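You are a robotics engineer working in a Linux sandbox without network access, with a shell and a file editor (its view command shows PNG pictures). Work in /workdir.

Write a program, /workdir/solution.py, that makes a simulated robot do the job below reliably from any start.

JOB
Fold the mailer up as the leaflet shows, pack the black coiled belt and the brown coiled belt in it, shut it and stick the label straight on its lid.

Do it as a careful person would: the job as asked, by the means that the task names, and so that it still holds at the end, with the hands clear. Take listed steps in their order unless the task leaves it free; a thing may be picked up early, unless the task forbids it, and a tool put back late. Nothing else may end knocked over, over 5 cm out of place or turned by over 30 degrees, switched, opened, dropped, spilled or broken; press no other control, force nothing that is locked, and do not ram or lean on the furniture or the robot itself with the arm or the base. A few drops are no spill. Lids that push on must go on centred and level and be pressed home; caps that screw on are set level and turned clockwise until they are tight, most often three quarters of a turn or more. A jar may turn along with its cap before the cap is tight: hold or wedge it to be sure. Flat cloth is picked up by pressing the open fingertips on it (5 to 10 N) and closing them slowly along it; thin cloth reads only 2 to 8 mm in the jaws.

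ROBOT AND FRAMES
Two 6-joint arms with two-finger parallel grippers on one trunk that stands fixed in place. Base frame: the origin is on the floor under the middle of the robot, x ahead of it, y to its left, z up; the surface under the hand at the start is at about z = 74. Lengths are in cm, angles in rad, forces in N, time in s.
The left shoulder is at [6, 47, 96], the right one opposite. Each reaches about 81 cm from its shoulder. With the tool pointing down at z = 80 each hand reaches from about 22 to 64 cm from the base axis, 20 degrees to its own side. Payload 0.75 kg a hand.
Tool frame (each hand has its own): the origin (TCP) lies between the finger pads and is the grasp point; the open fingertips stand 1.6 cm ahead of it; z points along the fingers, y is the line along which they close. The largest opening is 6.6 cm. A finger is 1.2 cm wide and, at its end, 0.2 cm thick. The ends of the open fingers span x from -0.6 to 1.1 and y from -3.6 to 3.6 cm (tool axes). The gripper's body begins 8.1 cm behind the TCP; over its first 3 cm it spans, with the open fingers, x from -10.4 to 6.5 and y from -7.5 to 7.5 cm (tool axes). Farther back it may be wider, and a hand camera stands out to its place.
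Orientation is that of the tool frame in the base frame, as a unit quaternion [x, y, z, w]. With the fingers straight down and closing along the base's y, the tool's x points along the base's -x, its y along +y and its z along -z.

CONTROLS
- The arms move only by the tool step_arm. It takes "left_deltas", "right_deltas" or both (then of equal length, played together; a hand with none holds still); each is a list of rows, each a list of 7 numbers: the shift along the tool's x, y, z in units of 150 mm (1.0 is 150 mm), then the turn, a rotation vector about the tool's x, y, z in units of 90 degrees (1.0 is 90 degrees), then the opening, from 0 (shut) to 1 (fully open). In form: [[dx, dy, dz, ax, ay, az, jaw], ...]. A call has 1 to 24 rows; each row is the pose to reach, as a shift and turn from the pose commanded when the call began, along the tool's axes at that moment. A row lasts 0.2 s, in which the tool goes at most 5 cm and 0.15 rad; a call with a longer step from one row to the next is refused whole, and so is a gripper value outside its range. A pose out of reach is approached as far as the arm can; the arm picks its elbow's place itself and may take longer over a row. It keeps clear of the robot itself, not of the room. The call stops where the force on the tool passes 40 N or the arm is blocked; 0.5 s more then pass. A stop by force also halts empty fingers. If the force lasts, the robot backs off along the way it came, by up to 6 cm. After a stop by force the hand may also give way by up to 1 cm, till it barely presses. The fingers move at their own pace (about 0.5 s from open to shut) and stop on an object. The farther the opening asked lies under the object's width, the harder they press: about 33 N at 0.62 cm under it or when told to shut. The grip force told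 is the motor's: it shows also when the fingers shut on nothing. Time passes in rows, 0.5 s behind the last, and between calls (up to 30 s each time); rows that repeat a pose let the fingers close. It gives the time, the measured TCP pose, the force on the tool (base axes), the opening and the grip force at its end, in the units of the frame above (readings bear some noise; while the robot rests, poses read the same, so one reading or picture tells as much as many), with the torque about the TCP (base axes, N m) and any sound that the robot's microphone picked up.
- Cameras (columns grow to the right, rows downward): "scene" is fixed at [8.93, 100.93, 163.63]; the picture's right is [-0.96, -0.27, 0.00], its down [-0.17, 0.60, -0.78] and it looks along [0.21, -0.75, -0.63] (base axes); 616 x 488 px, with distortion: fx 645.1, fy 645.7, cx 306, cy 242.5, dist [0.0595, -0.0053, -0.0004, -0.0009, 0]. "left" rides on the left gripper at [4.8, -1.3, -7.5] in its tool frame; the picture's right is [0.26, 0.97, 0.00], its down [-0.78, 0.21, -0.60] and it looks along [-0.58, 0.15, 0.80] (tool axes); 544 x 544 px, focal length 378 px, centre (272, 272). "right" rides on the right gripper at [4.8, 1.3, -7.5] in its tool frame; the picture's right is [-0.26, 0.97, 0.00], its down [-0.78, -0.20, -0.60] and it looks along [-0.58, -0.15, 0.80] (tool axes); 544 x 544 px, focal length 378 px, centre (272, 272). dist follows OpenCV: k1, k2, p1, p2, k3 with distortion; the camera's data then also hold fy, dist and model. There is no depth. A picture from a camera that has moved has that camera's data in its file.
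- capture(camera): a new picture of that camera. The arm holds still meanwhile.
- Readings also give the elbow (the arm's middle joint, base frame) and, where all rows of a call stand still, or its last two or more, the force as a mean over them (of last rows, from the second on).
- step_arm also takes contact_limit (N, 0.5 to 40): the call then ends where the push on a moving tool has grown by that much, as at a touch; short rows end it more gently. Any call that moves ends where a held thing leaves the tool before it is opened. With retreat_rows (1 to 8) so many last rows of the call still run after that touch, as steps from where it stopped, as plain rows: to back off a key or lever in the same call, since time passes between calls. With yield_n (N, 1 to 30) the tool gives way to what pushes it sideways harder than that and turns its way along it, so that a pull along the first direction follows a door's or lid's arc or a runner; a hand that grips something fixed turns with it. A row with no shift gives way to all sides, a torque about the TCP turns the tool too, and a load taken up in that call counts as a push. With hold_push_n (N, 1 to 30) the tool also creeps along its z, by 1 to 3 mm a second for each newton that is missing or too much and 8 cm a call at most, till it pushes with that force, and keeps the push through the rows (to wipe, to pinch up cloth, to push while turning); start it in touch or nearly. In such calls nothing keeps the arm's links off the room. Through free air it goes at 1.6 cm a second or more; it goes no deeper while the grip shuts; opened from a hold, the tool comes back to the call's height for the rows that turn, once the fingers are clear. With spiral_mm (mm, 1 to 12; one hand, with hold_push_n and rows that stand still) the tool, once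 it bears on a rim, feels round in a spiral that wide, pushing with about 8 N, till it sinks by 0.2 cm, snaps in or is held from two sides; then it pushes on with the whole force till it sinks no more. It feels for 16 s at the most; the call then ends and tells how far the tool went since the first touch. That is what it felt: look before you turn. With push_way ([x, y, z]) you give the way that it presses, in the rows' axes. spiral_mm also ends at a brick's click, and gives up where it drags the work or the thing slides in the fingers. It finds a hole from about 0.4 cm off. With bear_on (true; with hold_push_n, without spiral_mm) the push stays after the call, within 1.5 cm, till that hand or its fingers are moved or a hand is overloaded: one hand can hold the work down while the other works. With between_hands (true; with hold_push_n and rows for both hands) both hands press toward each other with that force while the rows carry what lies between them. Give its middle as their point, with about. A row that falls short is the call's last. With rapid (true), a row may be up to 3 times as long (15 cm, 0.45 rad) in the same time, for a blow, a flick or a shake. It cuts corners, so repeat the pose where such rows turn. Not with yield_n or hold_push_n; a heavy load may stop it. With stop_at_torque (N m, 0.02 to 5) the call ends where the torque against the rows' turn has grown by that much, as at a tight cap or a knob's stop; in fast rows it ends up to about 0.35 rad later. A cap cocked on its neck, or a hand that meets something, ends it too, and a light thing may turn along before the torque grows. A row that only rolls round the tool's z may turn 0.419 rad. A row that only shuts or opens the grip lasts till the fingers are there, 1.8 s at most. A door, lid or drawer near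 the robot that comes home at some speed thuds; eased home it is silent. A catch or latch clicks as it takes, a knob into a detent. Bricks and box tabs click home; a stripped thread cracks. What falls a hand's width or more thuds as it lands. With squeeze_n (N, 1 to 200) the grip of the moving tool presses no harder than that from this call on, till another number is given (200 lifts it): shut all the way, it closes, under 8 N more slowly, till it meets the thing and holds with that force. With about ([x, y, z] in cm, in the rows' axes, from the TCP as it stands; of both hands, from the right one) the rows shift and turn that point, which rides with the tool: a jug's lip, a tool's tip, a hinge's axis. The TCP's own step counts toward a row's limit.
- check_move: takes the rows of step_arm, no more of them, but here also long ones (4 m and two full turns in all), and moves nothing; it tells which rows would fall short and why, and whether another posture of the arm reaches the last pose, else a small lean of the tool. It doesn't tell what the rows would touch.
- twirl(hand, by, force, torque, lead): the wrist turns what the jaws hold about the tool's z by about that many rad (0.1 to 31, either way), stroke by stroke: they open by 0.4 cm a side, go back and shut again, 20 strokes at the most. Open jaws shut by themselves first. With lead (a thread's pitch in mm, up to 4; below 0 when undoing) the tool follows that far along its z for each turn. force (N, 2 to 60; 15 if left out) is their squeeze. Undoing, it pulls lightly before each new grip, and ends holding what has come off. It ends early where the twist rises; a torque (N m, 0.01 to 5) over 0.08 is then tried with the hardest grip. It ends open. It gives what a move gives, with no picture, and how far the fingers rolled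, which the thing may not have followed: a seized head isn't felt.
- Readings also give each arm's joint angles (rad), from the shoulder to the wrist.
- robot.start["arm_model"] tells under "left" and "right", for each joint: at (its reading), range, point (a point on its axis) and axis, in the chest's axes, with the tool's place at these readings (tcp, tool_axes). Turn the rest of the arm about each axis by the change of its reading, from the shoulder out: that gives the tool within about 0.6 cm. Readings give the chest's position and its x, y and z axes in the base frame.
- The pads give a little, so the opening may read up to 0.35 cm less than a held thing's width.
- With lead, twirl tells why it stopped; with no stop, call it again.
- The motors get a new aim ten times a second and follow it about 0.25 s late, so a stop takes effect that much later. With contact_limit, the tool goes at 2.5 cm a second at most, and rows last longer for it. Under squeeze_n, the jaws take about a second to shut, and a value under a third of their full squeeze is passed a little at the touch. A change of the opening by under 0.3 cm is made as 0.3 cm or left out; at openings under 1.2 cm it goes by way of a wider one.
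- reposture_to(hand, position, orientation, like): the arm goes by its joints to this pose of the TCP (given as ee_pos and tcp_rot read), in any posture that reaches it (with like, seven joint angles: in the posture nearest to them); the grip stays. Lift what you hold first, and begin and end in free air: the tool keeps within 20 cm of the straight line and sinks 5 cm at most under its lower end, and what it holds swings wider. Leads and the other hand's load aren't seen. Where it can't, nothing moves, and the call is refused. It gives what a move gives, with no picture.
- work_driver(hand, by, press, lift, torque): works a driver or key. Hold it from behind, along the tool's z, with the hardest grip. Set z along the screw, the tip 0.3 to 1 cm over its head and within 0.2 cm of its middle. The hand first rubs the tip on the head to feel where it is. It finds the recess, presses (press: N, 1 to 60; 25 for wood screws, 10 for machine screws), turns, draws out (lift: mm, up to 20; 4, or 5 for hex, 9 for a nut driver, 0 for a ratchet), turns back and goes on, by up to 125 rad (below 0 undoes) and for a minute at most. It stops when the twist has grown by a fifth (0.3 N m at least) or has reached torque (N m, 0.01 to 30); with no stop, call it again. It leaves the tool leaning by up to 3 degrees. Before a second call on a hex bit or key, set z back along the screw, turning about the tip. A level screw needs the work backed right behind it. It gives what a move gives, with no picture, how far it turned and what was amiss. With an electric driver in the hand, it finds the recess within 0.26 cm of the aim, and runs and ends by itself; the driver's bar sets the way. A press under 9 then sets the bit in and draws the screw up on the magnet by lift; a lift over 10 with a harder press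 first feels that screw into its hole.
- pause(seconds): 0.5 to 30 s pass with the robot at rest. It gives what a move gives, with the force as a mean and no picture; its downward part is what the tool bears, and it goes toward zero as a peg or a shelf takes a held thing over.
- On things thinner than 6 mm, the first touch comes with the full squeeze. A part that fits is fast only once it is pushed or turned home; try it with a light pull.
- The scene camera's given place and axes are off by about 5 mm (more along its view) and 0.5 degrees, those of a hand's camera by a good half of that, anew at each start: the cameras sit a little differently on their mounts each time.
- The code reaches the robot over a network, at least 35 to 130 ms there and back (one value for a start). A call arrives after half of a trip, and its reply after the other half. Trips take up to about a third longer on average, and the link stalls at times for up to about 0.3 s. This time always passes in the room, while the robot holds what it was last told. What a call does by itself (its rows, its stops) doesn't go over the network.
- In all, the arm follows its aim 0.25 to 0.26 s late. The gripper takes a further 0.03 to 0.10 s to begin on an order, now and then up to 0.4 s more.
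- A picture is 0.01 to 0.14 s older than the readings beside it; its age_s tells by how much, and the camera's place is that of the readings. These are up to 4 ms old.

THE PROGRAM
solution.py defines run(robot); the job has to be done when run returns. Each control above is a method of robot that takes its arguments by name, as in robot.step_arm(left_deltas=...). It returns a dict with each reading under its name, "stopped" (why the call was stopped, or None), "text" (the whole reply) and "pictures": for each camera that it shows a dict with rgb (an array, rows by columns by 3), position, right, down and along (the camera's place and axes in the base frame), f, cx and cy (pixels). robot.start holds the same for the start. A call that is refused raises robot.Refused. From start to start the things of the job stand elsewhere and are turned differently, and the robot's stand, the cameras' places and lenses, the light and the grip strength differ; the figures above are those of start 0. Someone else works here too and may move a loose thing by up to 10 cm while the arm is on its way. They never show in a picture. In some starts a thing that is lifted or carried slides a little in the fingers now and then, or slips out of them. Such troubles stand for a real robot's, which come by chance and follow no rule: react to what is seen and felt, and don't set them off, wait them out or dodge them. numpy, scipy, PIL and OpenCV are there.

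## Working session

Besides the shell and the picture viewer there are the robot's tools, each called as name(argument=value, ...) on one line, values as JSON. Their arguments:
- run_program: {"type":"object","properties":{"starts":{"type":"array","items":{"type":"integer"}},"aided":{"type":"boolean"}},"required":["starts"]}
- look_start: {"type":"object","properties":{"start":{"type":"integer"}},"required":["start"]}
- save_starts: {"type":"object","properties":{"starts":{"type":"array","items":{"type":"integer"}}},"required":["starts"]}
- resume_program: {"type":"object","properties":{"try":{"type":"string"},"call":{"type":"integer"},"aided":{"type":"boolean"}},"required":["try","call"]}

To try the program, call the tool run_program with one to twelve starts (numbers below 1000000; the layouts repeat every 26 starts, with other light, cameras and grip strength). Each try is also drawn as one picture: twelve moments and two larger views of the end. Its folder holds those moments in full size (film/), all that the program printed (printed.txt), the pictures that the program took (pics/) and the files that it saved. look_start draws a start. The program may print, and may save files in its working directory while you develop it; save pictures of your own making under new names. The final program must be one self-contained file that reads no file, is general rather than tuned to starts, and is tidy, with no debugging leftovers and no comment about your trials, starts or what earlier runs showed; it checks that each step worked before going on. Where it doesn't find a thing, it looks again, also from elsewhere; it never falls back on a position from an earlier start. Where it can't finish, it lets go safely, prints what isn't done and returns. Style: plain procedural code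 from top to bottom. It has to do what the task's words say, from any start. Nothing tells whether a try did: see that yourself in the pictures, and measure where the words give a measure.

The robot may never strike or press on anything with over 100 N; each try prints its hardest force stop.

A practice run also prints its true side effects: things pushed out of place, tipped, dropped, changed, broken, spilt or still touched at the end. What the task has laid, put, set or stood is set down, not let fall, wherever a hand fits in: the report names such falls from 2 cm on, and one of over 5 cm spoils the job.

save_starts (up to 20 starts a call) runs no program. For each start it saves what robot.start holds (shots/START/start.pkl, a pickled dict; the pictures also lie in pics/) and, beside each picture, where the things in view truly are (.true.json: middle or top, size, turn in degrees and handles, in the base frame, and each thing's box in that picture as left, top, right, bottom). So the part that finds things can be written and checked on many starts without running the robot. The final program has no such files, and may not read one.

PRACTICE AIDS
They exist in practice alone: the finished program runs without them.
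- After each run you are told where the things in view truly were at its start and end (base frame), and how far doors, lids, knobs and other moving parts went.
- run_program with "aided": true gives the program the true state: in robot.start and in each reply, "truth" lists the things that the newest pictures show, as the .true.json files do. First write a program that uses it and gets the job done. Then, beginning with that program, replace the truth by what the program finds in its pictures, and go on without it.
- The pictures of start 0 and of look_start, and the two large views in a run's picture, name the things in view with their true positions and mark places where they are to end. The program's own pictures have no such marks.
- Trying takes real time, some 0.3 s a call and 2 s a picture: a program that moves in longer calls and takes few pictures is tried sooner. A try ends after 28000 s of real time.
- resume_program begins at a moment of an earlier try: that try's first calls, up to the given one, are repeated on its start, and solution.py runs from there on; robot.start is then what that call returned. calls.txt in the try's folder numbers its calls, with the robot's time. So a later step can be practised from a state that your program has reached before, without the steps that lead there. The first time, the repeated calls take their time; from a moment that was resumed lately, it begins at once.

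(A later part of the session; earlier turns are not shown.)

View /workdir/tmp/sheet0.png

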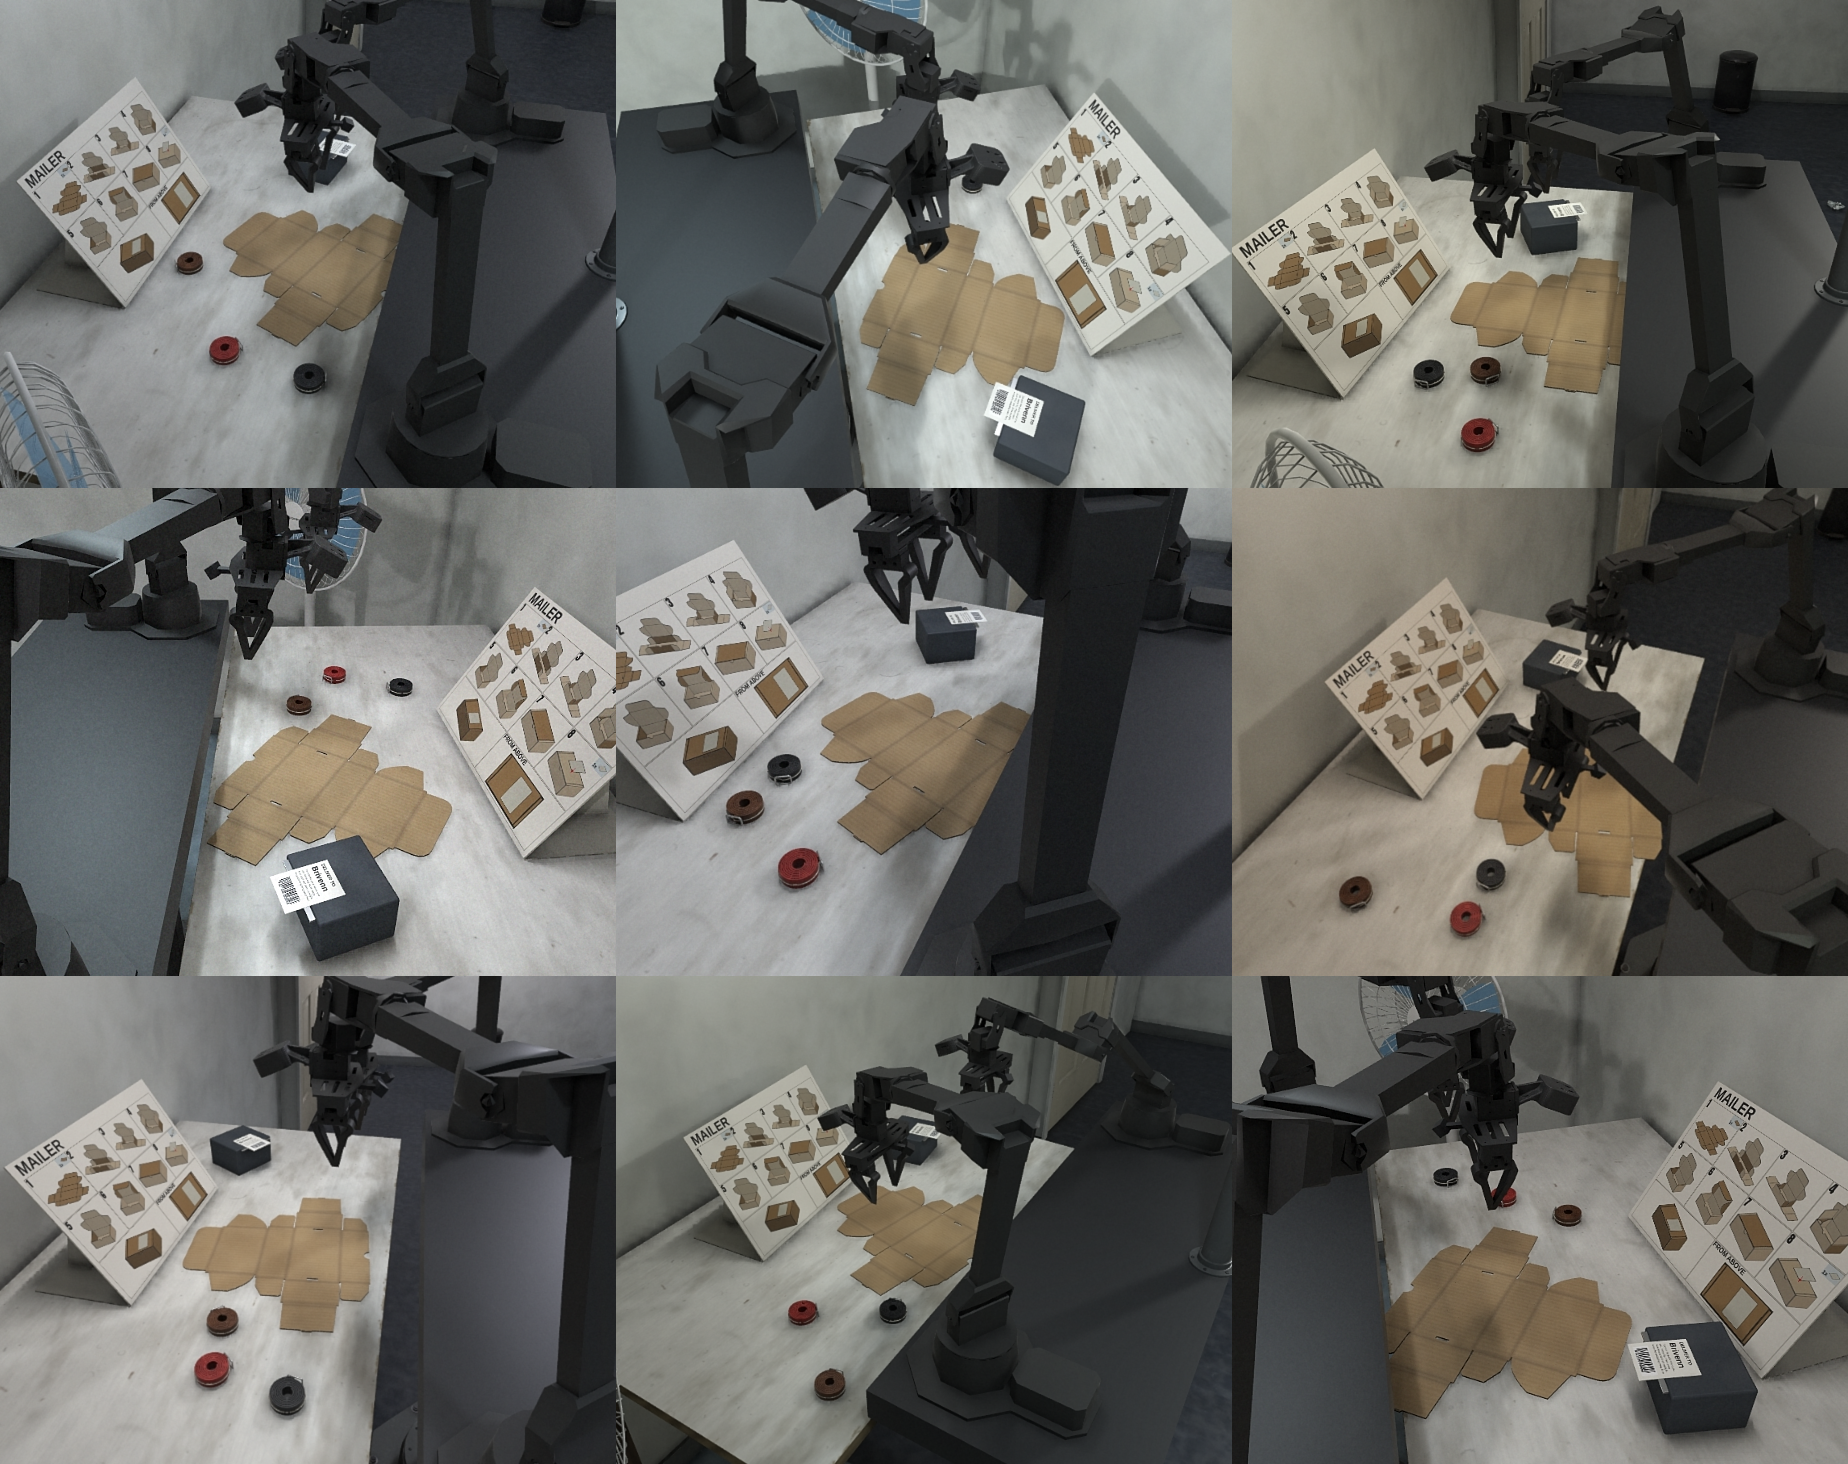

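View /workdir/tmp/sheet1.png

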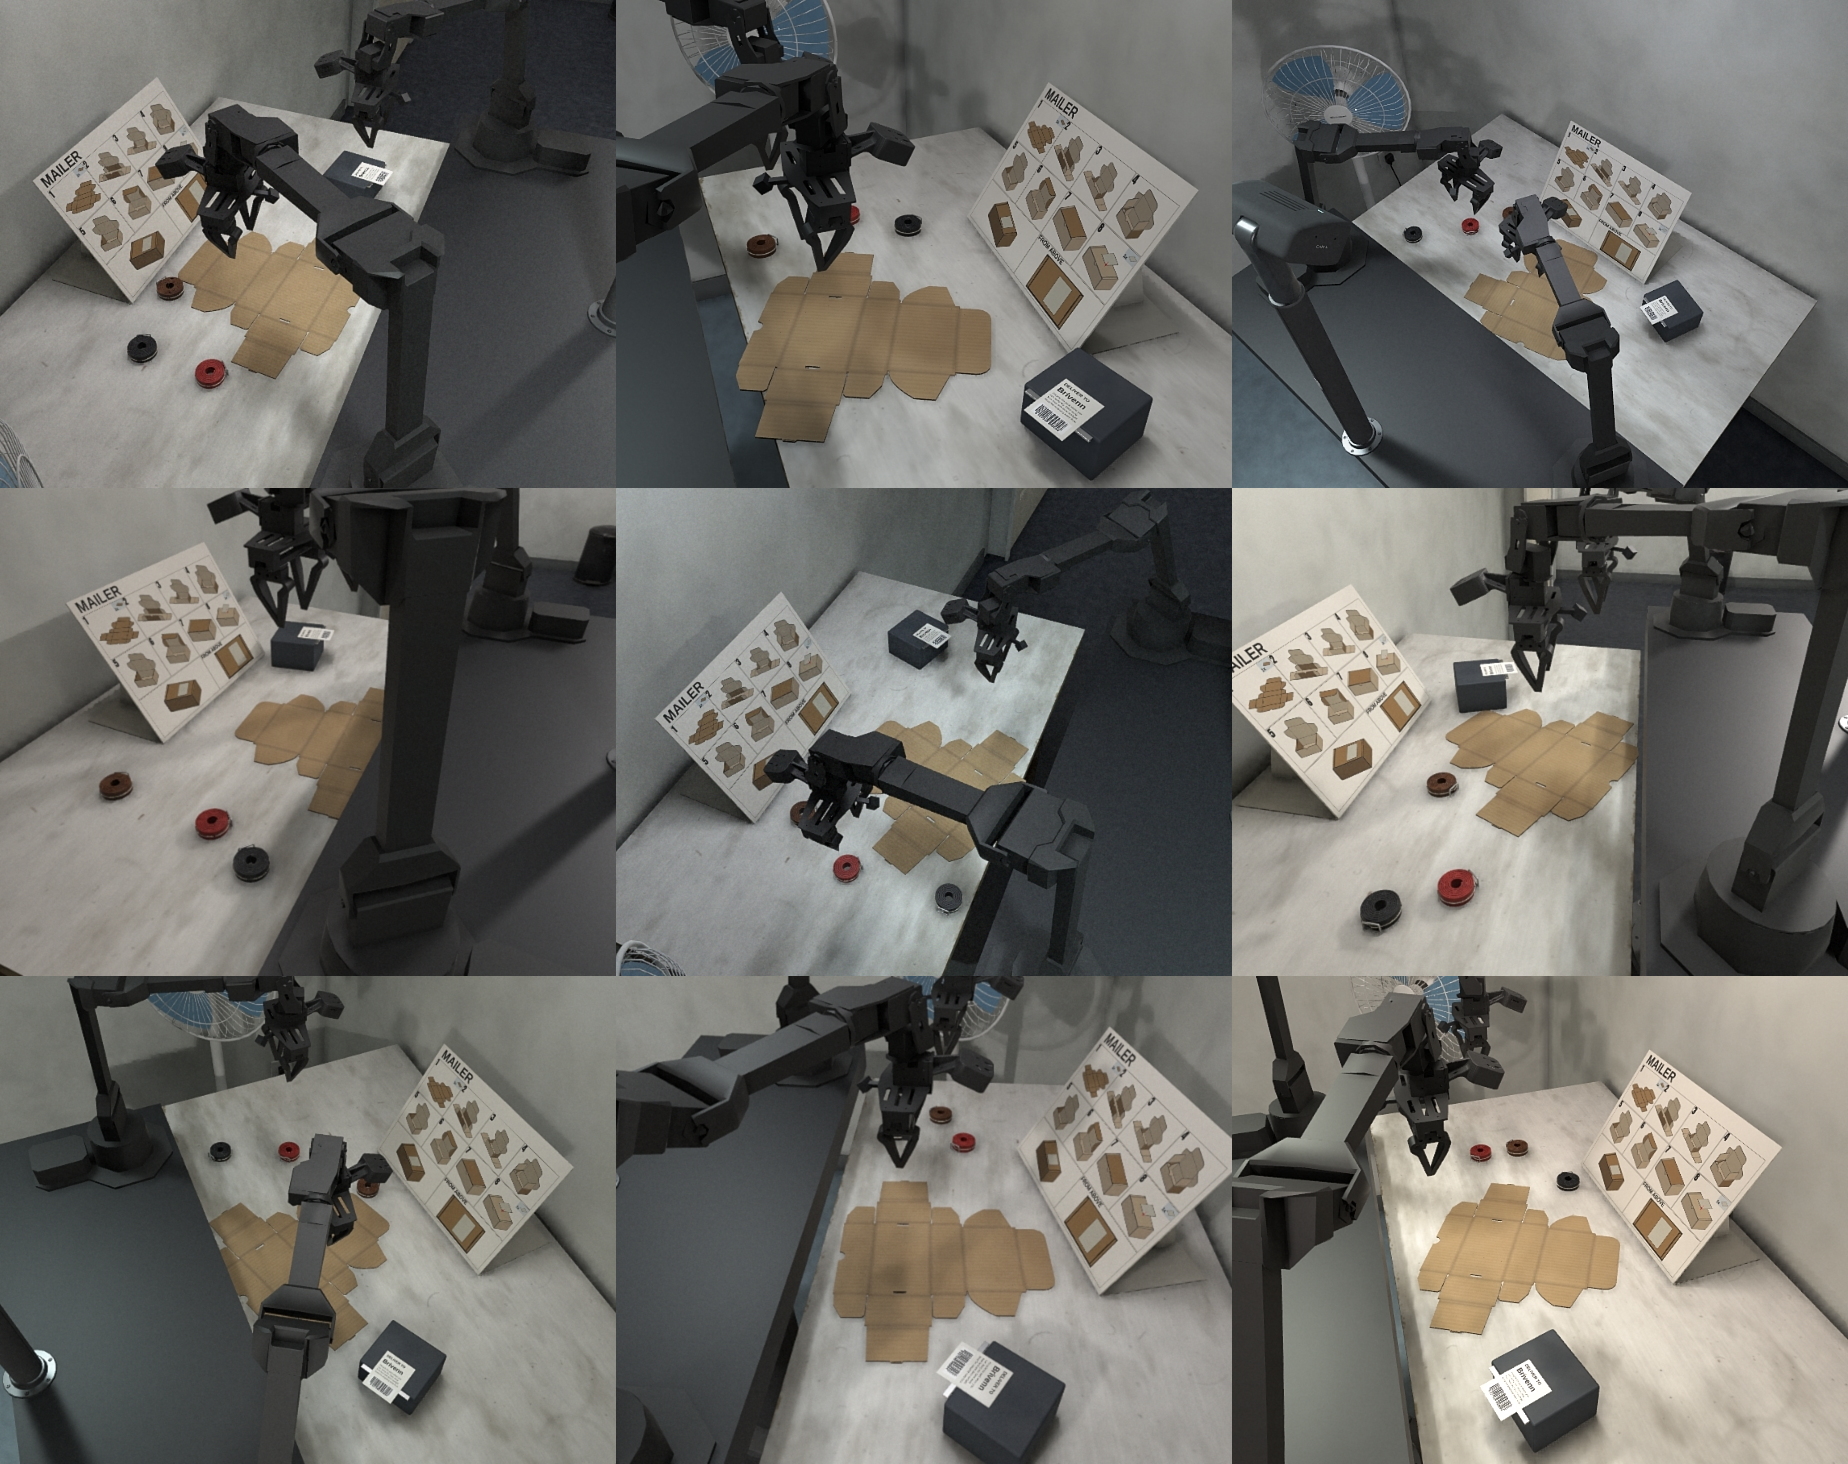

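View /workdir/tmp/sheet2.png

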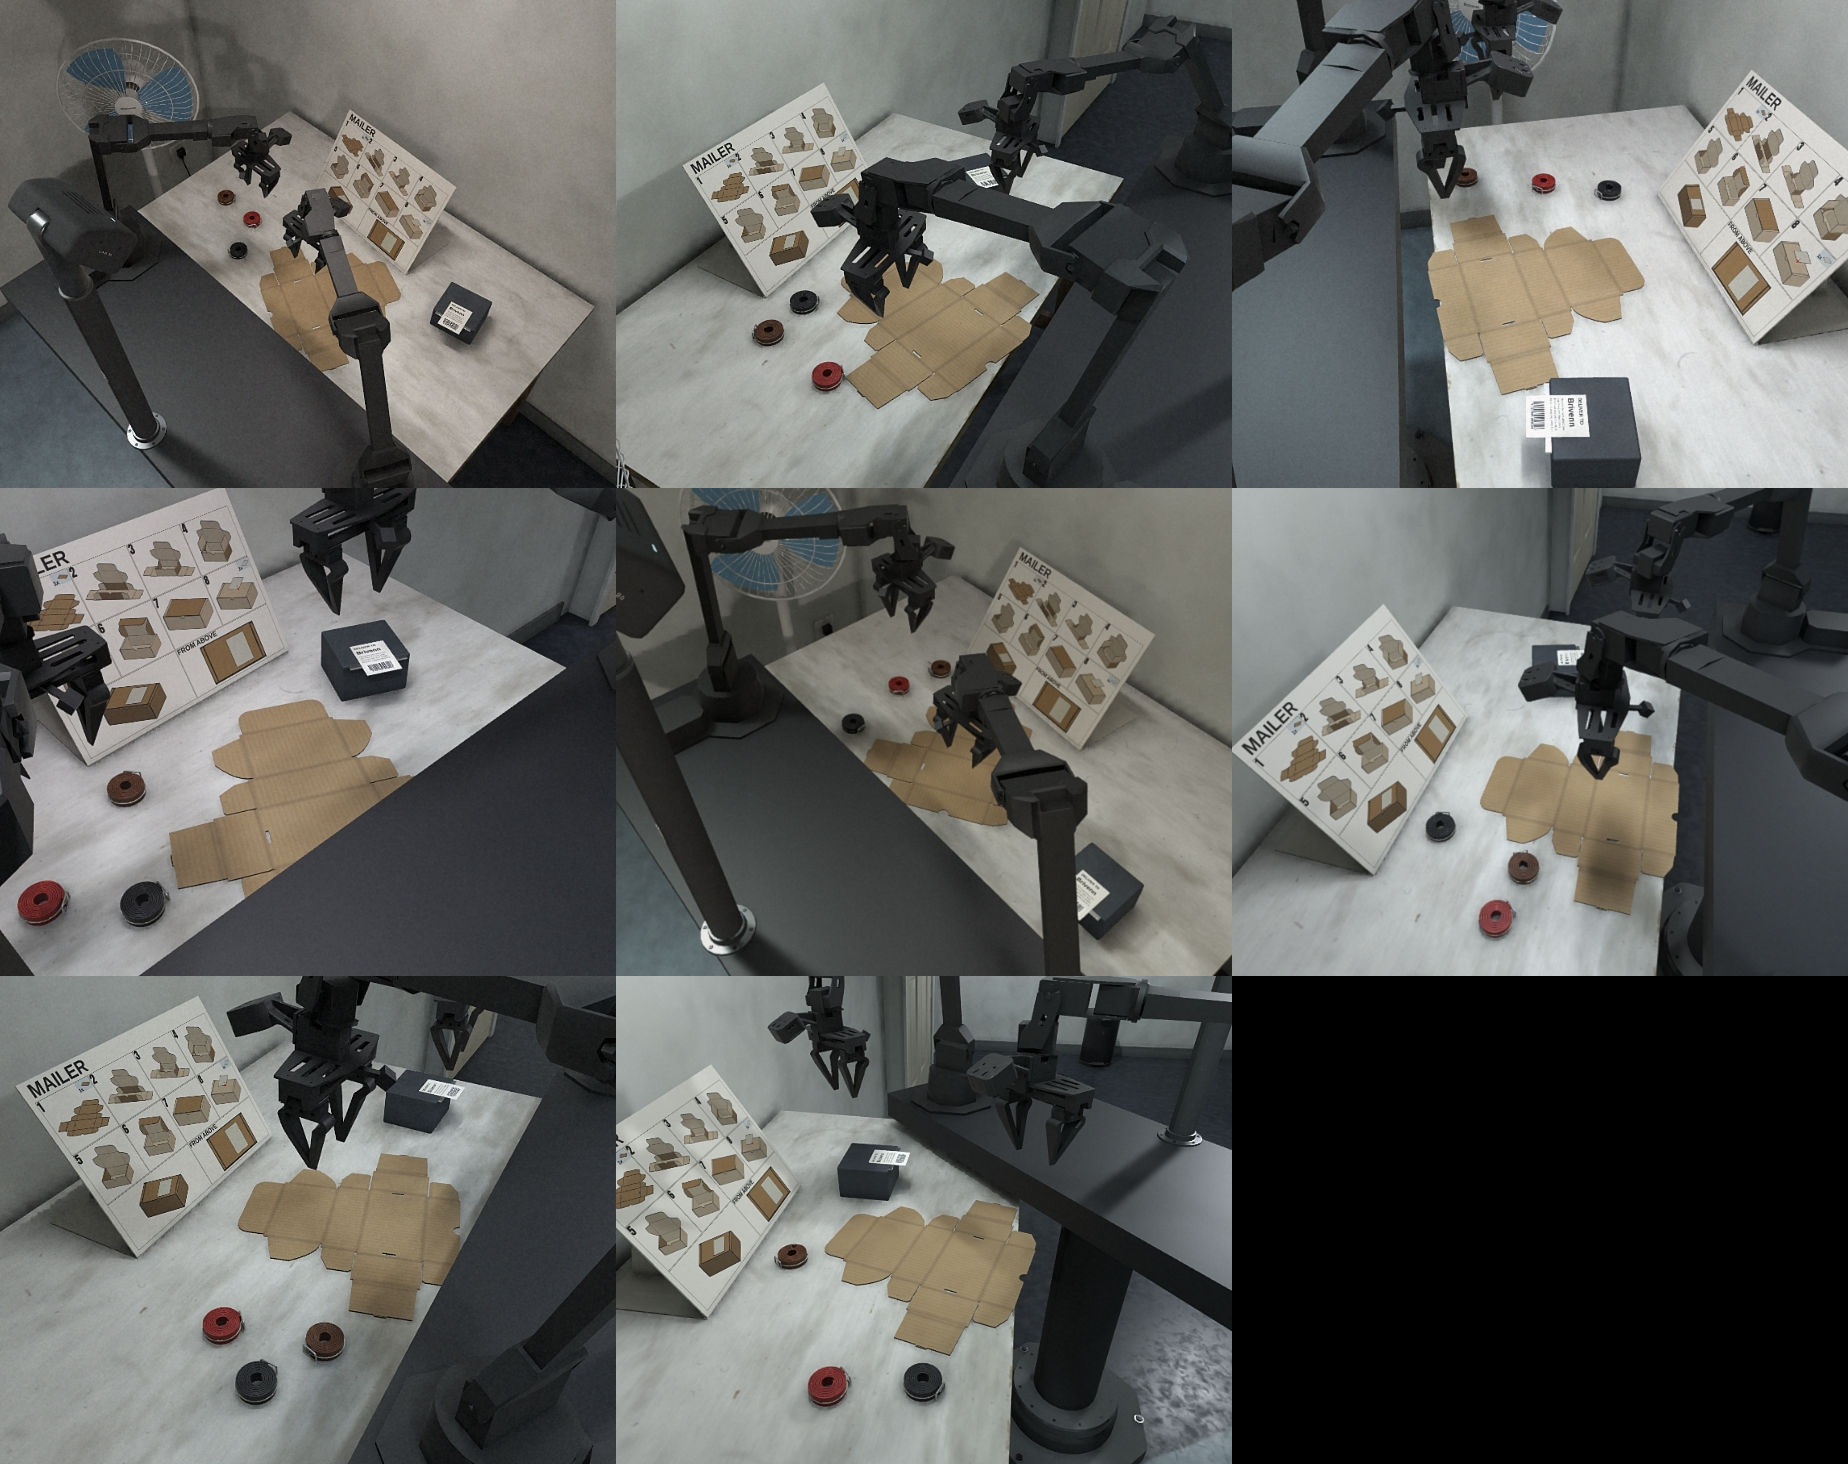

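```bash
cd /workdir; python3 -c "
import pickle,numpy as np
for s in range(26):
    d=pickle.load(open(f'shots/{s}/start.pkl','rb'))
    p=d['pictures']
    print(s,d['left_ee_pos'],d['right_ee_pos'],d['chest position'],p['scene']['position'],p['scene']['f'],p['scene']['rgb'].shape,p['left']['f'],p['right']['f'],p['left']['rgb'].shape,[k for k in p['left'] if k not in('position','right','down','along','f','cx','cy','age_s','rgb')], d['arm_model']['left']['point'][1])
"
cat shots/2/pics/000_scene.true.json | python3 -c "
import json,sys
for t in json.load(sys.stdin)['things']: print(t)"
cat shots/25/pics/000_scene.true.json | python3 -c "
import json,sys
for t in json.load(sys.stdin)['things']: print(t)"

```

```text
0 [31.13, 16.82, 105.71] [33.75, -10.14, 101.28] [-0.0, 0.01, 95.99] [  8.93 100.93 163.63] 645.1 (488, 616, 3) 378.0 378.0 (544, 544, 3) [] [6.0, 47.0, 0.0]
1 [38.59, 15.53, 97.73] [32.8, -12.96, 105.66] [0.01, 0.01, 96.01] [ 22.37 -55.29 160.11] 494.8 (488, 616, 3) 378.0 378.0 (544, 544, 3) [] [6.0, 47.0, 0.0]
2 [37.6, 18.1, 100.13] [34.38, -7.72, 98.94] [0.0, -0.0, 95.99] [ 17.61 104.27 151.67] 645.1 (488, 616, 3) 378.0 378.0 (544, 544, 3) [] [6.0, 47.0, 0.0]
3 [37.2, 24.14, 101.65] [27.82, -7.64, 105.5] [-0.01, -0.0, 96.0] [ 31.62 -76.9  137.97] 553.6 (488, 616, 3) 378.0 378.0 (544, 544, 3) [] [6.0, 47.0, 0.0]
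4 [30.87, 17.21, 106.83] [28.41, -5.07, 104.52] [-0.01, -0.0, 96.0] [  5.52  70.93 133.3 ] 526.7 (488, 616, 3) 378.0 378.0 (544, 544, 3) [] [6.0, 47.0, 0.0]
5 [36.95, 19.37, 97.63] [39.54, -13.05, 97.33] [-0.0, -0.01, 96.02] [ 22.17  62.55 156.84] 501.4 (488, 616, 3) 378.0 378.0 (544, 544, 3) [] [6.0, 47.0, 0.0]
6 [32.72, 13.35, 105.96] [32.22, -14.29, 99.33] [0.02, -0.01, 96.0] [ 23.79  77.16 137.58] 487.3 (488, 616, 3) 378.0 378.0 (544, 544, 3) [] [6.0, 47.0, 0.0]
7 [33.1, 32.51, 100.21] [28.82, 1.38, 103.75] [0.0, 0.0, 95.99] [-23.06 111.85 162.65] 645.1 (488, 616, 3) 378.0 378.0 (544, 544, 3) [] [6.0, 47.0, 0.0]
8 [32.28, 14.23, 101.47] [34.19, -8.48, 99.68] [0.0, -0.01, 96.02] [ 22.5  -69.37 137.71] 559.8 (488, 616, 3) 378.0 378.0 (544, 544, 3) [] [6.0, 47.0, 0.0]
9 [38.61, 25.63, 104.64] [27.23, -9.53, 105.49] [-0.01, -0.01, 96.0] [  1.92  90.17 169.48] 645.1 (488, 616, 3) 378.0 378.0 (544, 544, 3) [] [6.0, 47.0, 0.0]
10 [32.17, 14.49, 99.84] [32.67, -13.35, 100.33] [-0.01, 0.01, 96.03] [ 18.92 -75.61 143.07] 645.1 (488, 616, 3) 378.0 378.0 (544, 544, 3) [] [6.0, 47.0, 0.0]
11 [31.34, 16.3, 106.14] [27.65, -8.22, 106.58] [0.0, -0.0, 96.0] [-37.67 -66.78 225.32] 645.1 (488, 616, 3) 378.0 378.0 (544, 544, 3) [] [6.0, 47.0, 0.0]
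12 [30.92, 17.2, 107.45] [28.38, -5.32, 105.2] [0.0, 0.0, 96.01] [  2.42  75.18 133.53] 486.6 (488, 616, 3) 378.0 378.0 (544, 544, 3) [] [6.0, 47.0, 0.0]
13 [43.91, 40.59, 99.55] [34.47, -6.86, 97.7] [-0.01, 0.02, 95.99] [  9.56  83.67 185.48] 618.5 (488, 616, 3) 378.0 378.0 (544, 544, 3) [] [6.0, 47.0, 0.0]
14 [34.73, 23.19, 101.65] [28.78, -1.48, 103.96] [0.01, 0.01, 96.01] [ 23.28  87.68 133.86] 506.3 (488, 616, 3) 378.0 378.0 (544, 544, 3) [] [6.0, 47.0, 0.0]
15 [40.65, 33.89, 107.44] [35.28, -0.51, 98.13] [-0.02, -0.0, 96.01] [  5.55 -64.89 189.35] 645.1 (488, 616, 3) 378.0 378.0 (544, 544, 3) [] [6.0, 47.0, 0.0]
16 [39.19, 20.53, 101.87] [34.48, -7.18, 100.43] [0.01, -0.01, 95.99] [ 40.75 -68.79 144.06] 537.1 (488, 616, 3) 378.0 378.0 (544, 544, 3) [] [6.0, 47.0, 0.0]
17 [42.33, 33.9, 101.25] [28.6, -3.14, 104.75] [-0.02, 0.0, 95.99] [ 23.99 -67.99 146.15] 522.0 (488, 616, 3) 378.0 378.0 (544, 544, 3) [] [6.0, 47.0, 0.0]
18 [38.03, 24.88, 102.31] [28.8, -2.35, 103.82] [-0.0, -0.01, 95.98] [-36.56 -68.44 225.67] 645.1 (488, 616, 3) 378.0 378.0 (544, 544, 3) [] [6.0, 47.0, 0.0]
19 [34.9, 40.52, 100.73] [35.06, -2.43, 97.12] [-0.01, 0.0, 96.01] [ -4.04  94.91 164.76] 645.1 (488, 616, 3) 378.0 378.0 (544, 544, 3) [] [6.0, 47.0, 0.0]
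20 [38.08, 22.76, 103.24] [27.36, -9.08, 107.46] [0.01, -0.01, 96.02] [ 27.12 -68.17 146.87] 558.1 (488, 616, 3) 378.0 378.0 (544, 544, 3) [] [6.0, 47.0, 0.0]
21 [35.15, 34.3, 99.76] [28.83, -0.97, 106.6] [-0.0, -0.01, 96.01] [-16.95  45.21 144.53] 645.1 (488, 616, 3) 378.0 378.0 (544, 544, 3) [] [6.0, 47.0, 0.0]
22 [35.2, 22.55, 107.71] [28.65, -2.63, 94.84] [0.02, -0.01, 96.0] [-28.74 -59.63 183.87] 645.1 (488, 616, 3) 378.0 378.0 (544, 544, 3) [] [6.0, 47.0, 0.0]
23 [36.9, 19.52, 98.73] [33.99, -9.14, 100.91] [0.0, -0.01, 96.0] [ 33.18  67.44 148.77] 482.8 (488, 616, 3) 378.0 378.0 (544, 544, 3) [] [6.0, 47.0, 0.0]
24 [31.6, 33.49, 104.52] [28.75, -2.03, 101.73] [-0.01, -0.01, 96.01] [  6.35  81.26 137.86] 574.2 (488, 616, 3) 378.0 378.0 (544, 544, 3) [] [6.0, 47.0, 0.0]
25 [34.27, 8.27, 101.07] [44.68, -31.82, 99.8] [0.0, -0.01, 96.01] [ 85.57  54.05 134.82] 516.1 (488, 616, 3) 378.0 378.0 (544, 544, 3) [] [6.0, 47.0, 0.0]
{'name': 'mailer', 'centre': [25.0, 2.1, 74.1], 'size': [17.6, 10.3, 0.3], 'yaw': -92.0, 'tilt': 0, 'foot_top_z': [74.0, 74.3], 'box': [320, 288, 385, 347]}
{'name': 'coiled belt', 'centre': [50.4, 24.0, 74.9], 'size': [5.6, 5.2, 1.8], 'yaw': 82.0, 'tilt': 0, 'foot_top_z': [74.0, 75.8], 'box': [181, 359, 212, 390]}
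{'name': 'mailer inside', 'top': [25.4, 2.1, 74.3], 'size': [13.2, 7.6], 'yaw': -92.0}
{'name': 'coiled belt', 'centre': [40.7, 21.7, 74.9], 'size': [5.6, 5.2, 1.8], 'yaw': 128.0, 'tilt': 0, 'foot_top_z': [74.0, 75.8], 'box': [237, 357, 270, 387]}
{'name': 'label', 'centre': [32.5, -27.9, 81.5], 'size': [6.0, 8.0, 0.0], 'yaw': -67.0, 'tilt': 0, 'foot_top_z': [81.5, 81.6], 'box': [316, 202, 356, 218]}
{'name': 'mailer right back ear', 'centre': [32.6, -8.9, 74.1], 'handles': [[32.2, -10.6, 74.1]], 'moves': 'turns', 'axis': [-1.0, 0.03, 0.0], 'pivot': [32.9, -6.6, 74.1], 'now': 0.0, 'shut_open': [90.0, 0.0], 'box': [308, 274, 337, 288]}
{'name': 'mailer right lid wing', 'centre': [40.7, -8.2, 74.1], 'handles': [[41.7, -10.3, 74.1]], 'moves': 'turns', 'axis': [-1.0, 0.03, 0.0], 'pivot': [40.6, -6.1, 74.1], 'now': 0.0, 'shut_open': [90.0, 0.0], 'box': [264, 271, 305, 288]}
{'name': 'mailer back wall', 'centre': [33.1, 1.9, 74.1], 'moves': 'turns', 'axis': [-0.03, -1.0, 0.0], 'pivot': [30.1, 2.0, 74.1], 'now': -0.0, 'shut_open': [90.0, 0.0], 'box': [290, 285, 335, 340]}
{'name': 'mailer right outer wall', 'centre': [24.6, -9.7, 74.1], 'moves': 'turns', 'axis': [-1.0, 0.03, 0.0], 'pivot': [24.7, -6.7, 74.1], 'now': -0.0, 'shut_open': [90.0, 0.0], 'box': [335, 272, 387, 293]}
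{'name': 'mailer left back ear', 'centre': [33.3, 12.6, 74.1], 'handles': [[33.0, 14.3, 74.1]], 'moves': 'turns', 'axis': [1.0, -0.03, 0.0], 'pivot': [33.4, 10.3, 74.1], 'now': 0.0, 'shut_open': [90.0, 0.0], 'box': [290, 336, 320, 356]}
{'name': 'mailer left lid wing', 'centre': [41.4, 11.4, 74.1], 'handles': [[42.4, 13.5, 74.1]], 'moves': 'turns', 'axis': [1.0, -0.03, 0.0], 'pivot': [41.1, 9.3, 74.1], 'now': 0.0, 'shut_open': [90.0, 0.0], 'box': [244, 327, 290, 347]}
{'name': 'mailer right wall top', 'centre': [24.5, -13.0, 74.1], 'moves': 'turns', 'axis': [-1.0, 0.03, 0.0], 'pivot': [24.5, -12.6, 74.1], 'now': -0.0, 'shut_open': [90.0, 0.0], 'box': [341, 271, 386, 277]}
{'name': 'mailer lid', 'centre': [41.0, 1.6, 74.1], 'moves': 'turns', 'axis': [-0.03, -1.0, 0.0], 'pivot': [36.0, 1.8, 74.1], 'now': -0.0, 'shut_open': [90.0, 0.0], 'box': [241, 282, 307, 334]}
{'name': 'mailer right inner wall', 'centre': [24.4, -16.2, 74.1], 'handles': [[24.3, -18.3, 74.1]], 'moves': 'turns', 'axis': [-1.0, 0.03, 0.0], 'pivot': [24.5, -13.3, 74.1], 'now': -0.0, 'shut_open': [90.0, 0.0], 'box': [341, 257, 386, 275]}
{'name': 'label feeder', 'centre': [36.4, -26.2, 77.7], 'size': [12.0, 11.8, 7.5], 'yaw': -67.0, 'tilt': 0, 'foot_top_z': [74.0, 81.5], 'box': [288, 199, 349, 255]}
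{'name': 'mailer left inner wall', 'centre': [25.6, 20.4, 74.1], 'handles': [[25.6, 22.5, 74.1]], 'moves': 'turns', 'axis': [1.0, -0.03, 0.0], 'pivot': [25.5, 17.5, 74.1], 'now': -0.0, 'shut_open': [90.0, 0.0], 'box': [312, 363, 370, 394]}
{'name': 'mailer', 'centre': [37.7, -1.6, 74.1], 'size': [17.6, 10.3, 0.3], 'yaw': -147.0, 'tilt': 0, 'foot_top_z': [74.0, 74.3], 'box': [304, 255, 390, 326]}
{'name': 'coiled belt', 'centre': [59.2, 15.9, 74.9], 'size': [5.6, 5.2, 1.8], 'yaw': 114.0, 'tilt': 0, 'foot_top_z': [74.0, 75.8], 'box': [287, 387, 329, 426]}
{'name': 'mailer inside', 'top': [37.9, -1.9, 74.3], 'size': [13.2, 7.6], 'yaw': -147.0}
{'name': 'coiled belt', 'centre': [63.2, -20.6, 74.9], 'size': [5.6, 5.2, 1.8], 'yaw': 4.0, 'tilt': 0, 'foot_top_z': [74.0, 75.8], 'box': [158, 267, 192, 293]}
{'name': 'label', 'centre': [34.5, -32.3, 81.5], 'size': [6.0, 8.0, 0.0], 'yaw': -134.0, 'tilt': 0, 'foot_top_z': [81.5, 81.6], 'box': [252, 174, 294, 189]}
{'name': 'label feeder', 'centre': [37.6, -35.3, 77.7], 'size': [12.0, 11.8, 7.5], 'yaw': -134.0, 'tilt': 0, 'foot_top_z': [74.0, 81.5], 'box': [221, 167, 285, 225]}
{'name': 'mailer front wall', 'centre': [33.3, 5.2, 74.1], 'moves': 'turns', 'axis': [0.84, 0.54, 0.0], 'pivot': [34.9, 2.7, 74.1], 'now': 0.0, 'shut_open': [90.0, 0.0], 'box': [363, 267, 420, 335]}
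{'name': 'mailer left front ear', 'centre': [42.4, 10.9, 74.1], 'handles': [[44.0, 11.5, 74.1]], 'moves': 'turns', 'axis': [0.54, -0.84, 0.0], 'pivot': [40.4, 9.9, 74.1], 'now': -0.0, 'shut_open': [90.0, 0.0], 'box': [357, 325, 396, 352]}
{'name': 'mailer tuck flap', 'centre': [50.5, -21.4, 74.1], 'handles': [[51.5, -22.9, 74.1]], 'moves': 'turns', 'axis': [-0.84, -0.54, 0.0], 'pivot': [49.1, -19.2, 74.1], 'now': -0.0, 'shut_open': [90.0, 0.0], 'box': [209, 238, 263, 284]}
{'name': 'mailer right lid wing', 'centre': [38.1, -20.4, 74.1], 'handles': [[37.0, -22.4, 74.1]], 'moves': 'turns', 'axis': [-0.54, 0.84, 0.0], 'pivot': [39.8, -19.1, 74.1], 'now': 0.0, 'shut_open': [90.0, 0.0], 'box': [267, 230, 308, 251]}
{'name': 'mailer left outer wall', 'centre': [47.6, 4.8, 74.1], 'moves': 'turns', 'axis': [0.54, -0.84, 0.0], 'pivot': [45.1, 3.2, 74.1], 'now': -0.0, 'shut_open': [90.0, 0.0], 'box': [290, 310, 362, 352]}
{'name': 'mailer right front ear', 'centre': [24.4, -0.7, 74.1], 'handles': [[23.1, -2.0, 74.1]], 'moves': 'turns', 'axis': [-0.54, 0.84, 0.0], 'pivot': [26.1, 0.7, 74.1], 'now': -0.0, 'shut_open': [90.0, 0.0], 'box': [390, 255, 420, 274]}
{'name': 'mailer lid', 'centre': [46.4, -15.1, 74.1], 'moves': 'turns', 'axis': [-0.84, -0.54, 0.0], 'pivot': [43.7, -10.9, 74.1], 'now': -0.0, 'shut_open': [90.0, 0.0], 'box': [227, 240, 308, 298]}
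{'name': 'mailer left wall top', 'centre': [50.4, 6.6, 74.1], 'moves': 'turns', 'axis': [0.54, -0.84, 0.0], 'pivot': [50.1, 6.4, 74.1], 'now': -0.0, 'shut_open': [90.0, 0.0], 'box': [291, 334, 349, 353]}
{'name': 'mailer right outer wall', 'centre': [27.8, -8.0, 74.1], 'moves': 'turns', 'axis': [-0.54, 0.84, 0.0], 'pivot': [30.3, -6.4, 74.1], 'now': -0.0, 'shut_open': [90.0, 0.0], 'box': [339, 238, 398, 266]}
{'name': 'mailer back wall', 'centre': [42.1, -8.4, 74.1], 'moves': 'turns', 'axis': [-0.84, -0.54, 0.0], 'pivot': [40.5, -5.9, 74.1], 'now': -0.0, 'shut_open': [90.0, 0.0], 'box': [275, 249, 337, 309]}
```

```bash
cd /workdir; mkdir -p dev; cat > dev/base0.py <<'EOF'
import numpy as np, cv2, pickle, time
from scipy.spatial.transform import Rotation as Rot, Slerp
np.set_printoptions(precision=2, suppress=True, linewidth=160)
S = {}
def unit(v):
    v = np.asarray(v, float); return v/np.linalg.norm(v)
def frame(z, y):
    z = unit(z); y = np.asarray(y, float); y = unit(y - z*(y@z))
    return np.column_stack([np.cross(y, z), y, z])
DOWN = frame([0,0,-1],[0,1,0])
def read(h):
    r = S['last']
    return np.array(r[h+'_ee_pos'], float), Rot.from_quat(r[h+'_tcp_rot']).as_matrix()
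def init(robot):
    S['robot'] = robot; S['last'] = robot.start
    S['cmd'] = {h: read(h) for h in ('left','right')}
    S['jaw'] = {h: min(1,robot.start[h+'_finger_gap']/6.59) for h in ('left','right')}
    S['log'] = []
def row(h, p, R, jaw):
    p0, R0 = S['cmd'][h]
    return [*(R0.T@(p-p0)/15), *(Rot.from_matrix(R0.T@R).as_rotvec()/(np.pi/2)), float(np.clip(jaw,0,1))]
def move(goals, step=3.0, turn=0.12, hold=1, **kw):
    n = 1; P = {}
    for h,(p,R,j) in goals.items():
        p0,R0 = S['cmd'][h]
        p = p0 if p is None else np.asarray(p,float); R = R0 if R is None else R; j = S['jaw'][h] if j is None else j
        rv = Rot.from_matrix(R0.T@R).as_rotvec()
        n = max(n, int(np.ceil(np.linalg.norm(p-p0)/step)), int(np.ceil(np.linalg.norm(rv)/turn)))
        P[h] = (p0,R0,p,rv,j)
    ts = [(i+1)/n for i in range(n)] + [1.0]*hold
    for k in range(0,len(ts),24):
        args = {}; end = {}
        for h,(p0,R0,p,rv,j) in P.items():
            poses = [(p0+(p-p0)*t, R0@Rot.from_rotvec(rv*t).as_matrix()) for t in ts[k:k+24]]
            args[h+'_deltas'] = [row(h,a,b,j) for a,b in poses]; end[h] = poses[-1]; S['jaw'][h] = j
        r = S['robot'].step_arm(**args, **kw); S['last'] = r
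        S['cmd'].update(end)
        if r['stopped']:
            print('STOPPED', r['stopped'])
            for h in P: S['cmd'][h] = read(h)
            break
    return r
def snap(cam, tag=''):
    r = S['robot'].capture(camera=cam); 
    rec = {k:v for k,v in r.items()}
    rec['tag'] = tag; rec['cmd'] = dict(S['cmd']); rec['prev'] = {k:v for k,v in S['last'].items() if k!='pictures'}
    S['log'].append(rec)
    return r['pictures'][cam]
def dump():
    pickle.dump(S['log'], open('log.pkl','wb'))
def show(h):
    p,R = read(h); p0,R0 = S['cmd'][h]; r = S['last']
    print(h, 't',r['time_s'],'cmd',p0,'read-cmd',p-p0,'rot',np.degrees(Rot.from_matrix(R@R0.T).as_rotvec()),'F',r[h+'_contact_force'],'gap',r[h+'_finger_gap'],'q',r[h+'_joint angles'])
EOF
cat dev/base0.py > solution.py; cat >> solution.py <<'EOF'
def run(robot):
    init(robot)
    print([m for m in dir(robot) if not m.startswith('_')])
    r = move({'left':([35,30,105],DOWN,1),'right':([30,0,108],DOWN,1)})
    print(r['text']); print(r.keys(), r['pictures'].keys()); show('left'); show('right')
    snap('right'); print(S['log'][-1].keys()); print(S['log'][-1]['text'])
    tilt = lambda a: Rot.from_euler('y',-a,degrees=True).as_matrix()@DOWN
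    move({'right':([30,0,105],tilt(-35),1)}); show('right'); snap('right'); snap('scene')
    move({'right':([50,0,105],tilt(-35),1)}); show('right'); snap('right')
    move({'right':([50,0,105],tilt(15),1)}); show('right'); snap('right')
    for y,z in [(0,100),(-8,100),(8,100),(8,92),(-8,92)]:
        move({'right':([62 if z>95 else 58,y,z],tilt(10),1)}); show('right'); snap('right')
    dump()
EOF
```

```text
(no output)
```

run_program(starts=[0], aided=true)

```text
start 0: the program ran to its end; ended at 15 s after 19 calls; force stops 0; side effects: none; picture: runs/003_start0/film.png
truly, at the start (base frame, cm): mailer middle [28.7, 4.7, 74.1], turned -110.0 degrees; coiled belt middle [27.4, 33.0, 74.9], turned -168.0 degrees; mailer inside top [29.1, 4.6, 74.3], turned -110.0 degrees; coiled belt middle [59.0, 10.9, 74.9], turned 33.0 degrees; label middle [38.0, -30.9, 81.5], turned -101.0 degrees; mailer right back ear middle [32.4, -8.1, 74.1], turned to 0.0 degrees (shut 90.0, open 0.0); mailer right lid wing middle [40.4, -10.1, 74.1], turned to 0.0 degrees (shut 90.0, open 0.0); mailer right outer wall middle [24.6, -6.3, 74.1], turned to -0.0 degrees (shut 90.0, open 0.0); mailer right wall top middle [23.5, -9.4, 74.1], turned to -0.0 degrees (shut 90.0, open 0.0); mailer right inner wall middle [22.4, -12.4, 74.1], turned to -0.0 degrees (shut 90.0, open 0.0); mailer back wall middle [36.3, 1.9, 74.1], turned to -0.0 degrees (shut 90.0, open 0.0); mailer lid middle [43.8, -0.9, 74.1], turned to -0.0 degrees (shut 90.0, open 0.0); mailer left outer wall middle [32.9, 15.8, 74.1], turned to -0.0 degrees (shut 90.0, open 0.0); mailer left wall top middle [34.0, 18.8, 74.1], turned to -0.0 degrees (shut 90.0, open 0.0); mailer left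 front ear middle [25.0, 17.6, 74.1], turned to -0.0 degrees (shut 90.0, open 0.0); mailer left inner wall middle [35.1, 21.8, 74.1], turned to -0.0 degrees (shut 90.0, open 0.0)
truly, at the end (base frame, cm): mailer middle [28.7, 4.7, 74.1], turned -110.0 degrees; coiled belt middle [27.4, 33.0, 74.9], turned -168.0 degrees; mailer inside top [29.1, 4.6, 74.3], turned -110.0 degrees; coiled belt middle [59.0, 10.9, 74.9], turned 33.0 degrees; label middle [38.0, -30.9, 81.5], turned -101.0 degrees; mailer right lid wing middle [40.4, -10.1, 74.1], turned to 0.0 degrees (shut 90.0, open 0.0); label feeder middle [42.2, -31.7, 77.7], turned -101.0 degrees; mailer tuck flap middle [50.9, -3.5, 74.1], turned to -0.0 degrees (shut 90.0, open 0.0); mailer lid middle [43.8, -0.9, 74.1], turned to -0.0 degrees (shut 90.0, open 0.0); mailer right back ear middle [32.4, -8.1, 74.1], turned to 0.0 degrees (shut 90.0, open 0.0); coiled belt middle [43.4, 30.8, 74.9], turned -130.0 degrees; mailer back wall middle [36.3, 1.9, 74.1], turned to -0.0 degrees (shut 90.0, open 0.0); mailer left inner wall middle [35.1, 21.8, 74.1], turned to -0.0 degrees (shut 90.0, open 0.0); mailer left wall top middle [34.0, 18.8, 74.1], turned to -0.0 degrees (shut 90.0, open 0.0); mailer right outer wall middle [24.6, -6.3, 74.1], turned to -0.0 degrees (shut 90.0, open 0.0); mailer right wall top middle [23.5, -9.4, 74.1], turned to -0.0 degrees (shut 90.0, open 0.0)
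truly, parts that move: mailer right back ear turns from 90 (shut) to 0 (open) degrees: 0 at the start, 0 to 0 on the way, 0 at the end; mailer right lid wing turns from 90 (shut) to 0 (open) degrees: 0 at the start, 0 to 0 on the way, 0 at the end; mailer right outer wall turns from 90 (shut) to 0 (open) degrees: -0 at the start, -0 to -0 on the way, -0 at the end; mailer right wall top turns from 90 (shut) to 0 (open) degrees: -0 at the start, -0 to -0 on the way, -0 at the end; mailer right inner wall turns from 90 (shut) to 0 (open) degrees: -0 at the start, -0 to -0 on the way, -0 at the end; mailer back wall turns from 90 (shut) to 0 (open) degrees: -0 at the start, -0 to -0 on the way, -0 at the end; mailer lid turns from 90 (shut) to 0 (open) degrees: -0 at the start, -0 to -0 on the way, -0 at the end; mailer left outer wall turns from 90 (shut) to 0 (open) degrees: -0 at the start, -0 to -0 on the way, -0 at the end
ht joints allow a turn about the tool's z of: [1.92, -4.014]
chest position: [-0.0, 0.01, 95.99]
chest axes: [[1.0, 0.0, 0.0], [0.0, 1.0, 0.0], [0.0, 0.0, 1.0]]
dict_keys(['stopped', 'text', 'time_s', 'left_ee_pos', 'left_tcp_rot', 'left_contact_force', 'left_torque', 'left_finger_gap', 'left_grasp_force', 'left_joint angles', 'left_elbow', 'right_ee_pos', 'right_tcp_rot', 'right_contact_force', 'right_torque', 'right_finger_gap', 'right_grasp_force', 'right_joint angles', 'right_elbow', 'right hand out of reach, approached as far as the arm can', "left joints allow a turn about the tool's z of", "right joints allow a turn about the tool's z of", 'chest position', 'chest axes', 'truth', 'pictures']) dict_keys([])
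left t 1.7 cmd [ 35.  30. 105.] read-cmd [ 0.23 -0.07 -0.26] rot [ 0.23  0.46 -0.  ] F [6.3, -4.0, 2.6] gap 6.59 q [0.529, -0.061, 0.0, 1.686, 0.002, 1.529, 0.527]
right t 1.7 cmd [ 30.   0. 108.] read-cmd [ 0.35 -1.3  -0.56] rot [-0.    0.    0.11] F [-2.8, -3.4, -1.5] gap 6.59 q [1.082, 0.798, 0.0, 0.258, 0.0, 2.084, 1.079]
dict_keys(['stopped', 'text', 'taken', 'truth', 'pictures', 'tag', 'cmd', 'prev'])
taken
right t 2.6 cmd [ 30.   0. 105.] read-cmd [ 0.31 -1.1   1.22] rot [ -0.78 -33.85   0.61] F [2.1, 6.2, 1.2] gap 6.59 q [1.08, 0.799, 0.0, 0.304, 0.012, 2.063, 1.079]
right t 3.5 cmd [ 50.   0. 105.] read-cmd [-19.62  -1.21   1.57] rot [ -0.48 -33.97   0.4 ] F [-1.4, -2.0, -1.4] gap 6.59 q [1.077, 0.798, 0.0, 0.293, 0.012, 2.068, 1.079]
right t 6.0 cmd [ 50.   0. 105.] read-cmd [-19.52  -1.13   1.2 ] rot [ -1.33 -33.67   0.29] F [1.5, 9.1, 1.4] gap 6.59 q [1.368, 0.403, 0.0, 1.23, -0.848, 1.395, 1.466]
right t 7.8 cmd [ 62.   0. 100.] read-cmd [-18.86  -1.48   9.85] rot [  0.24 -33.9   -0.1 ] F [-5.0, -9.4, -2.9] gap 6.59 q [1.098, 0.602, 0.0, 0.737, -0.672, 1.426, 1.066]
right t 9.3 cmd [ 62.  -8. 100.] read-cmd [-18.71  -1.17   8.77] rot [ -0.73 -33.07   0.29] F [4.5, 8.2, 2.4] gap 6.59 q [1.014, 0.309, 0.0, 1.244, -0.67, 1.225, 1.122]
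right t 11.1 cmd [ 62.   8. 100.] read-cmd [-18.82  -6.74   9.83] rot [  0.35 -33.79   0.03] F [-1.5, -5.4, -1.0] gap 6.59 q [1.119, 0.848, 0.0, 0.279, -0.668, 1.604, 0.951]
right t 12.6 cmd [58.  8. 92.] read-cmd [-13.85  -6.41   7.3 ] rot [ -1.09 -33.07   0.49] F [5.8, 12.5, 0.6] gap 6.59 q [1.105, 0.742, 0.0, 0.834, -0.698, 1.267, 1.206]
right t 14.6 cmd [58. -8. 92.] read-cmd [-13.61  -6.53   7.95] rot [ -0.22 -32.96  -0.14] F [4.6, 5.9, -0.5] gap 6.59 q [0.922, 0.223, 0.0, 1.667, -0.766, 0.908, 1.306]
```

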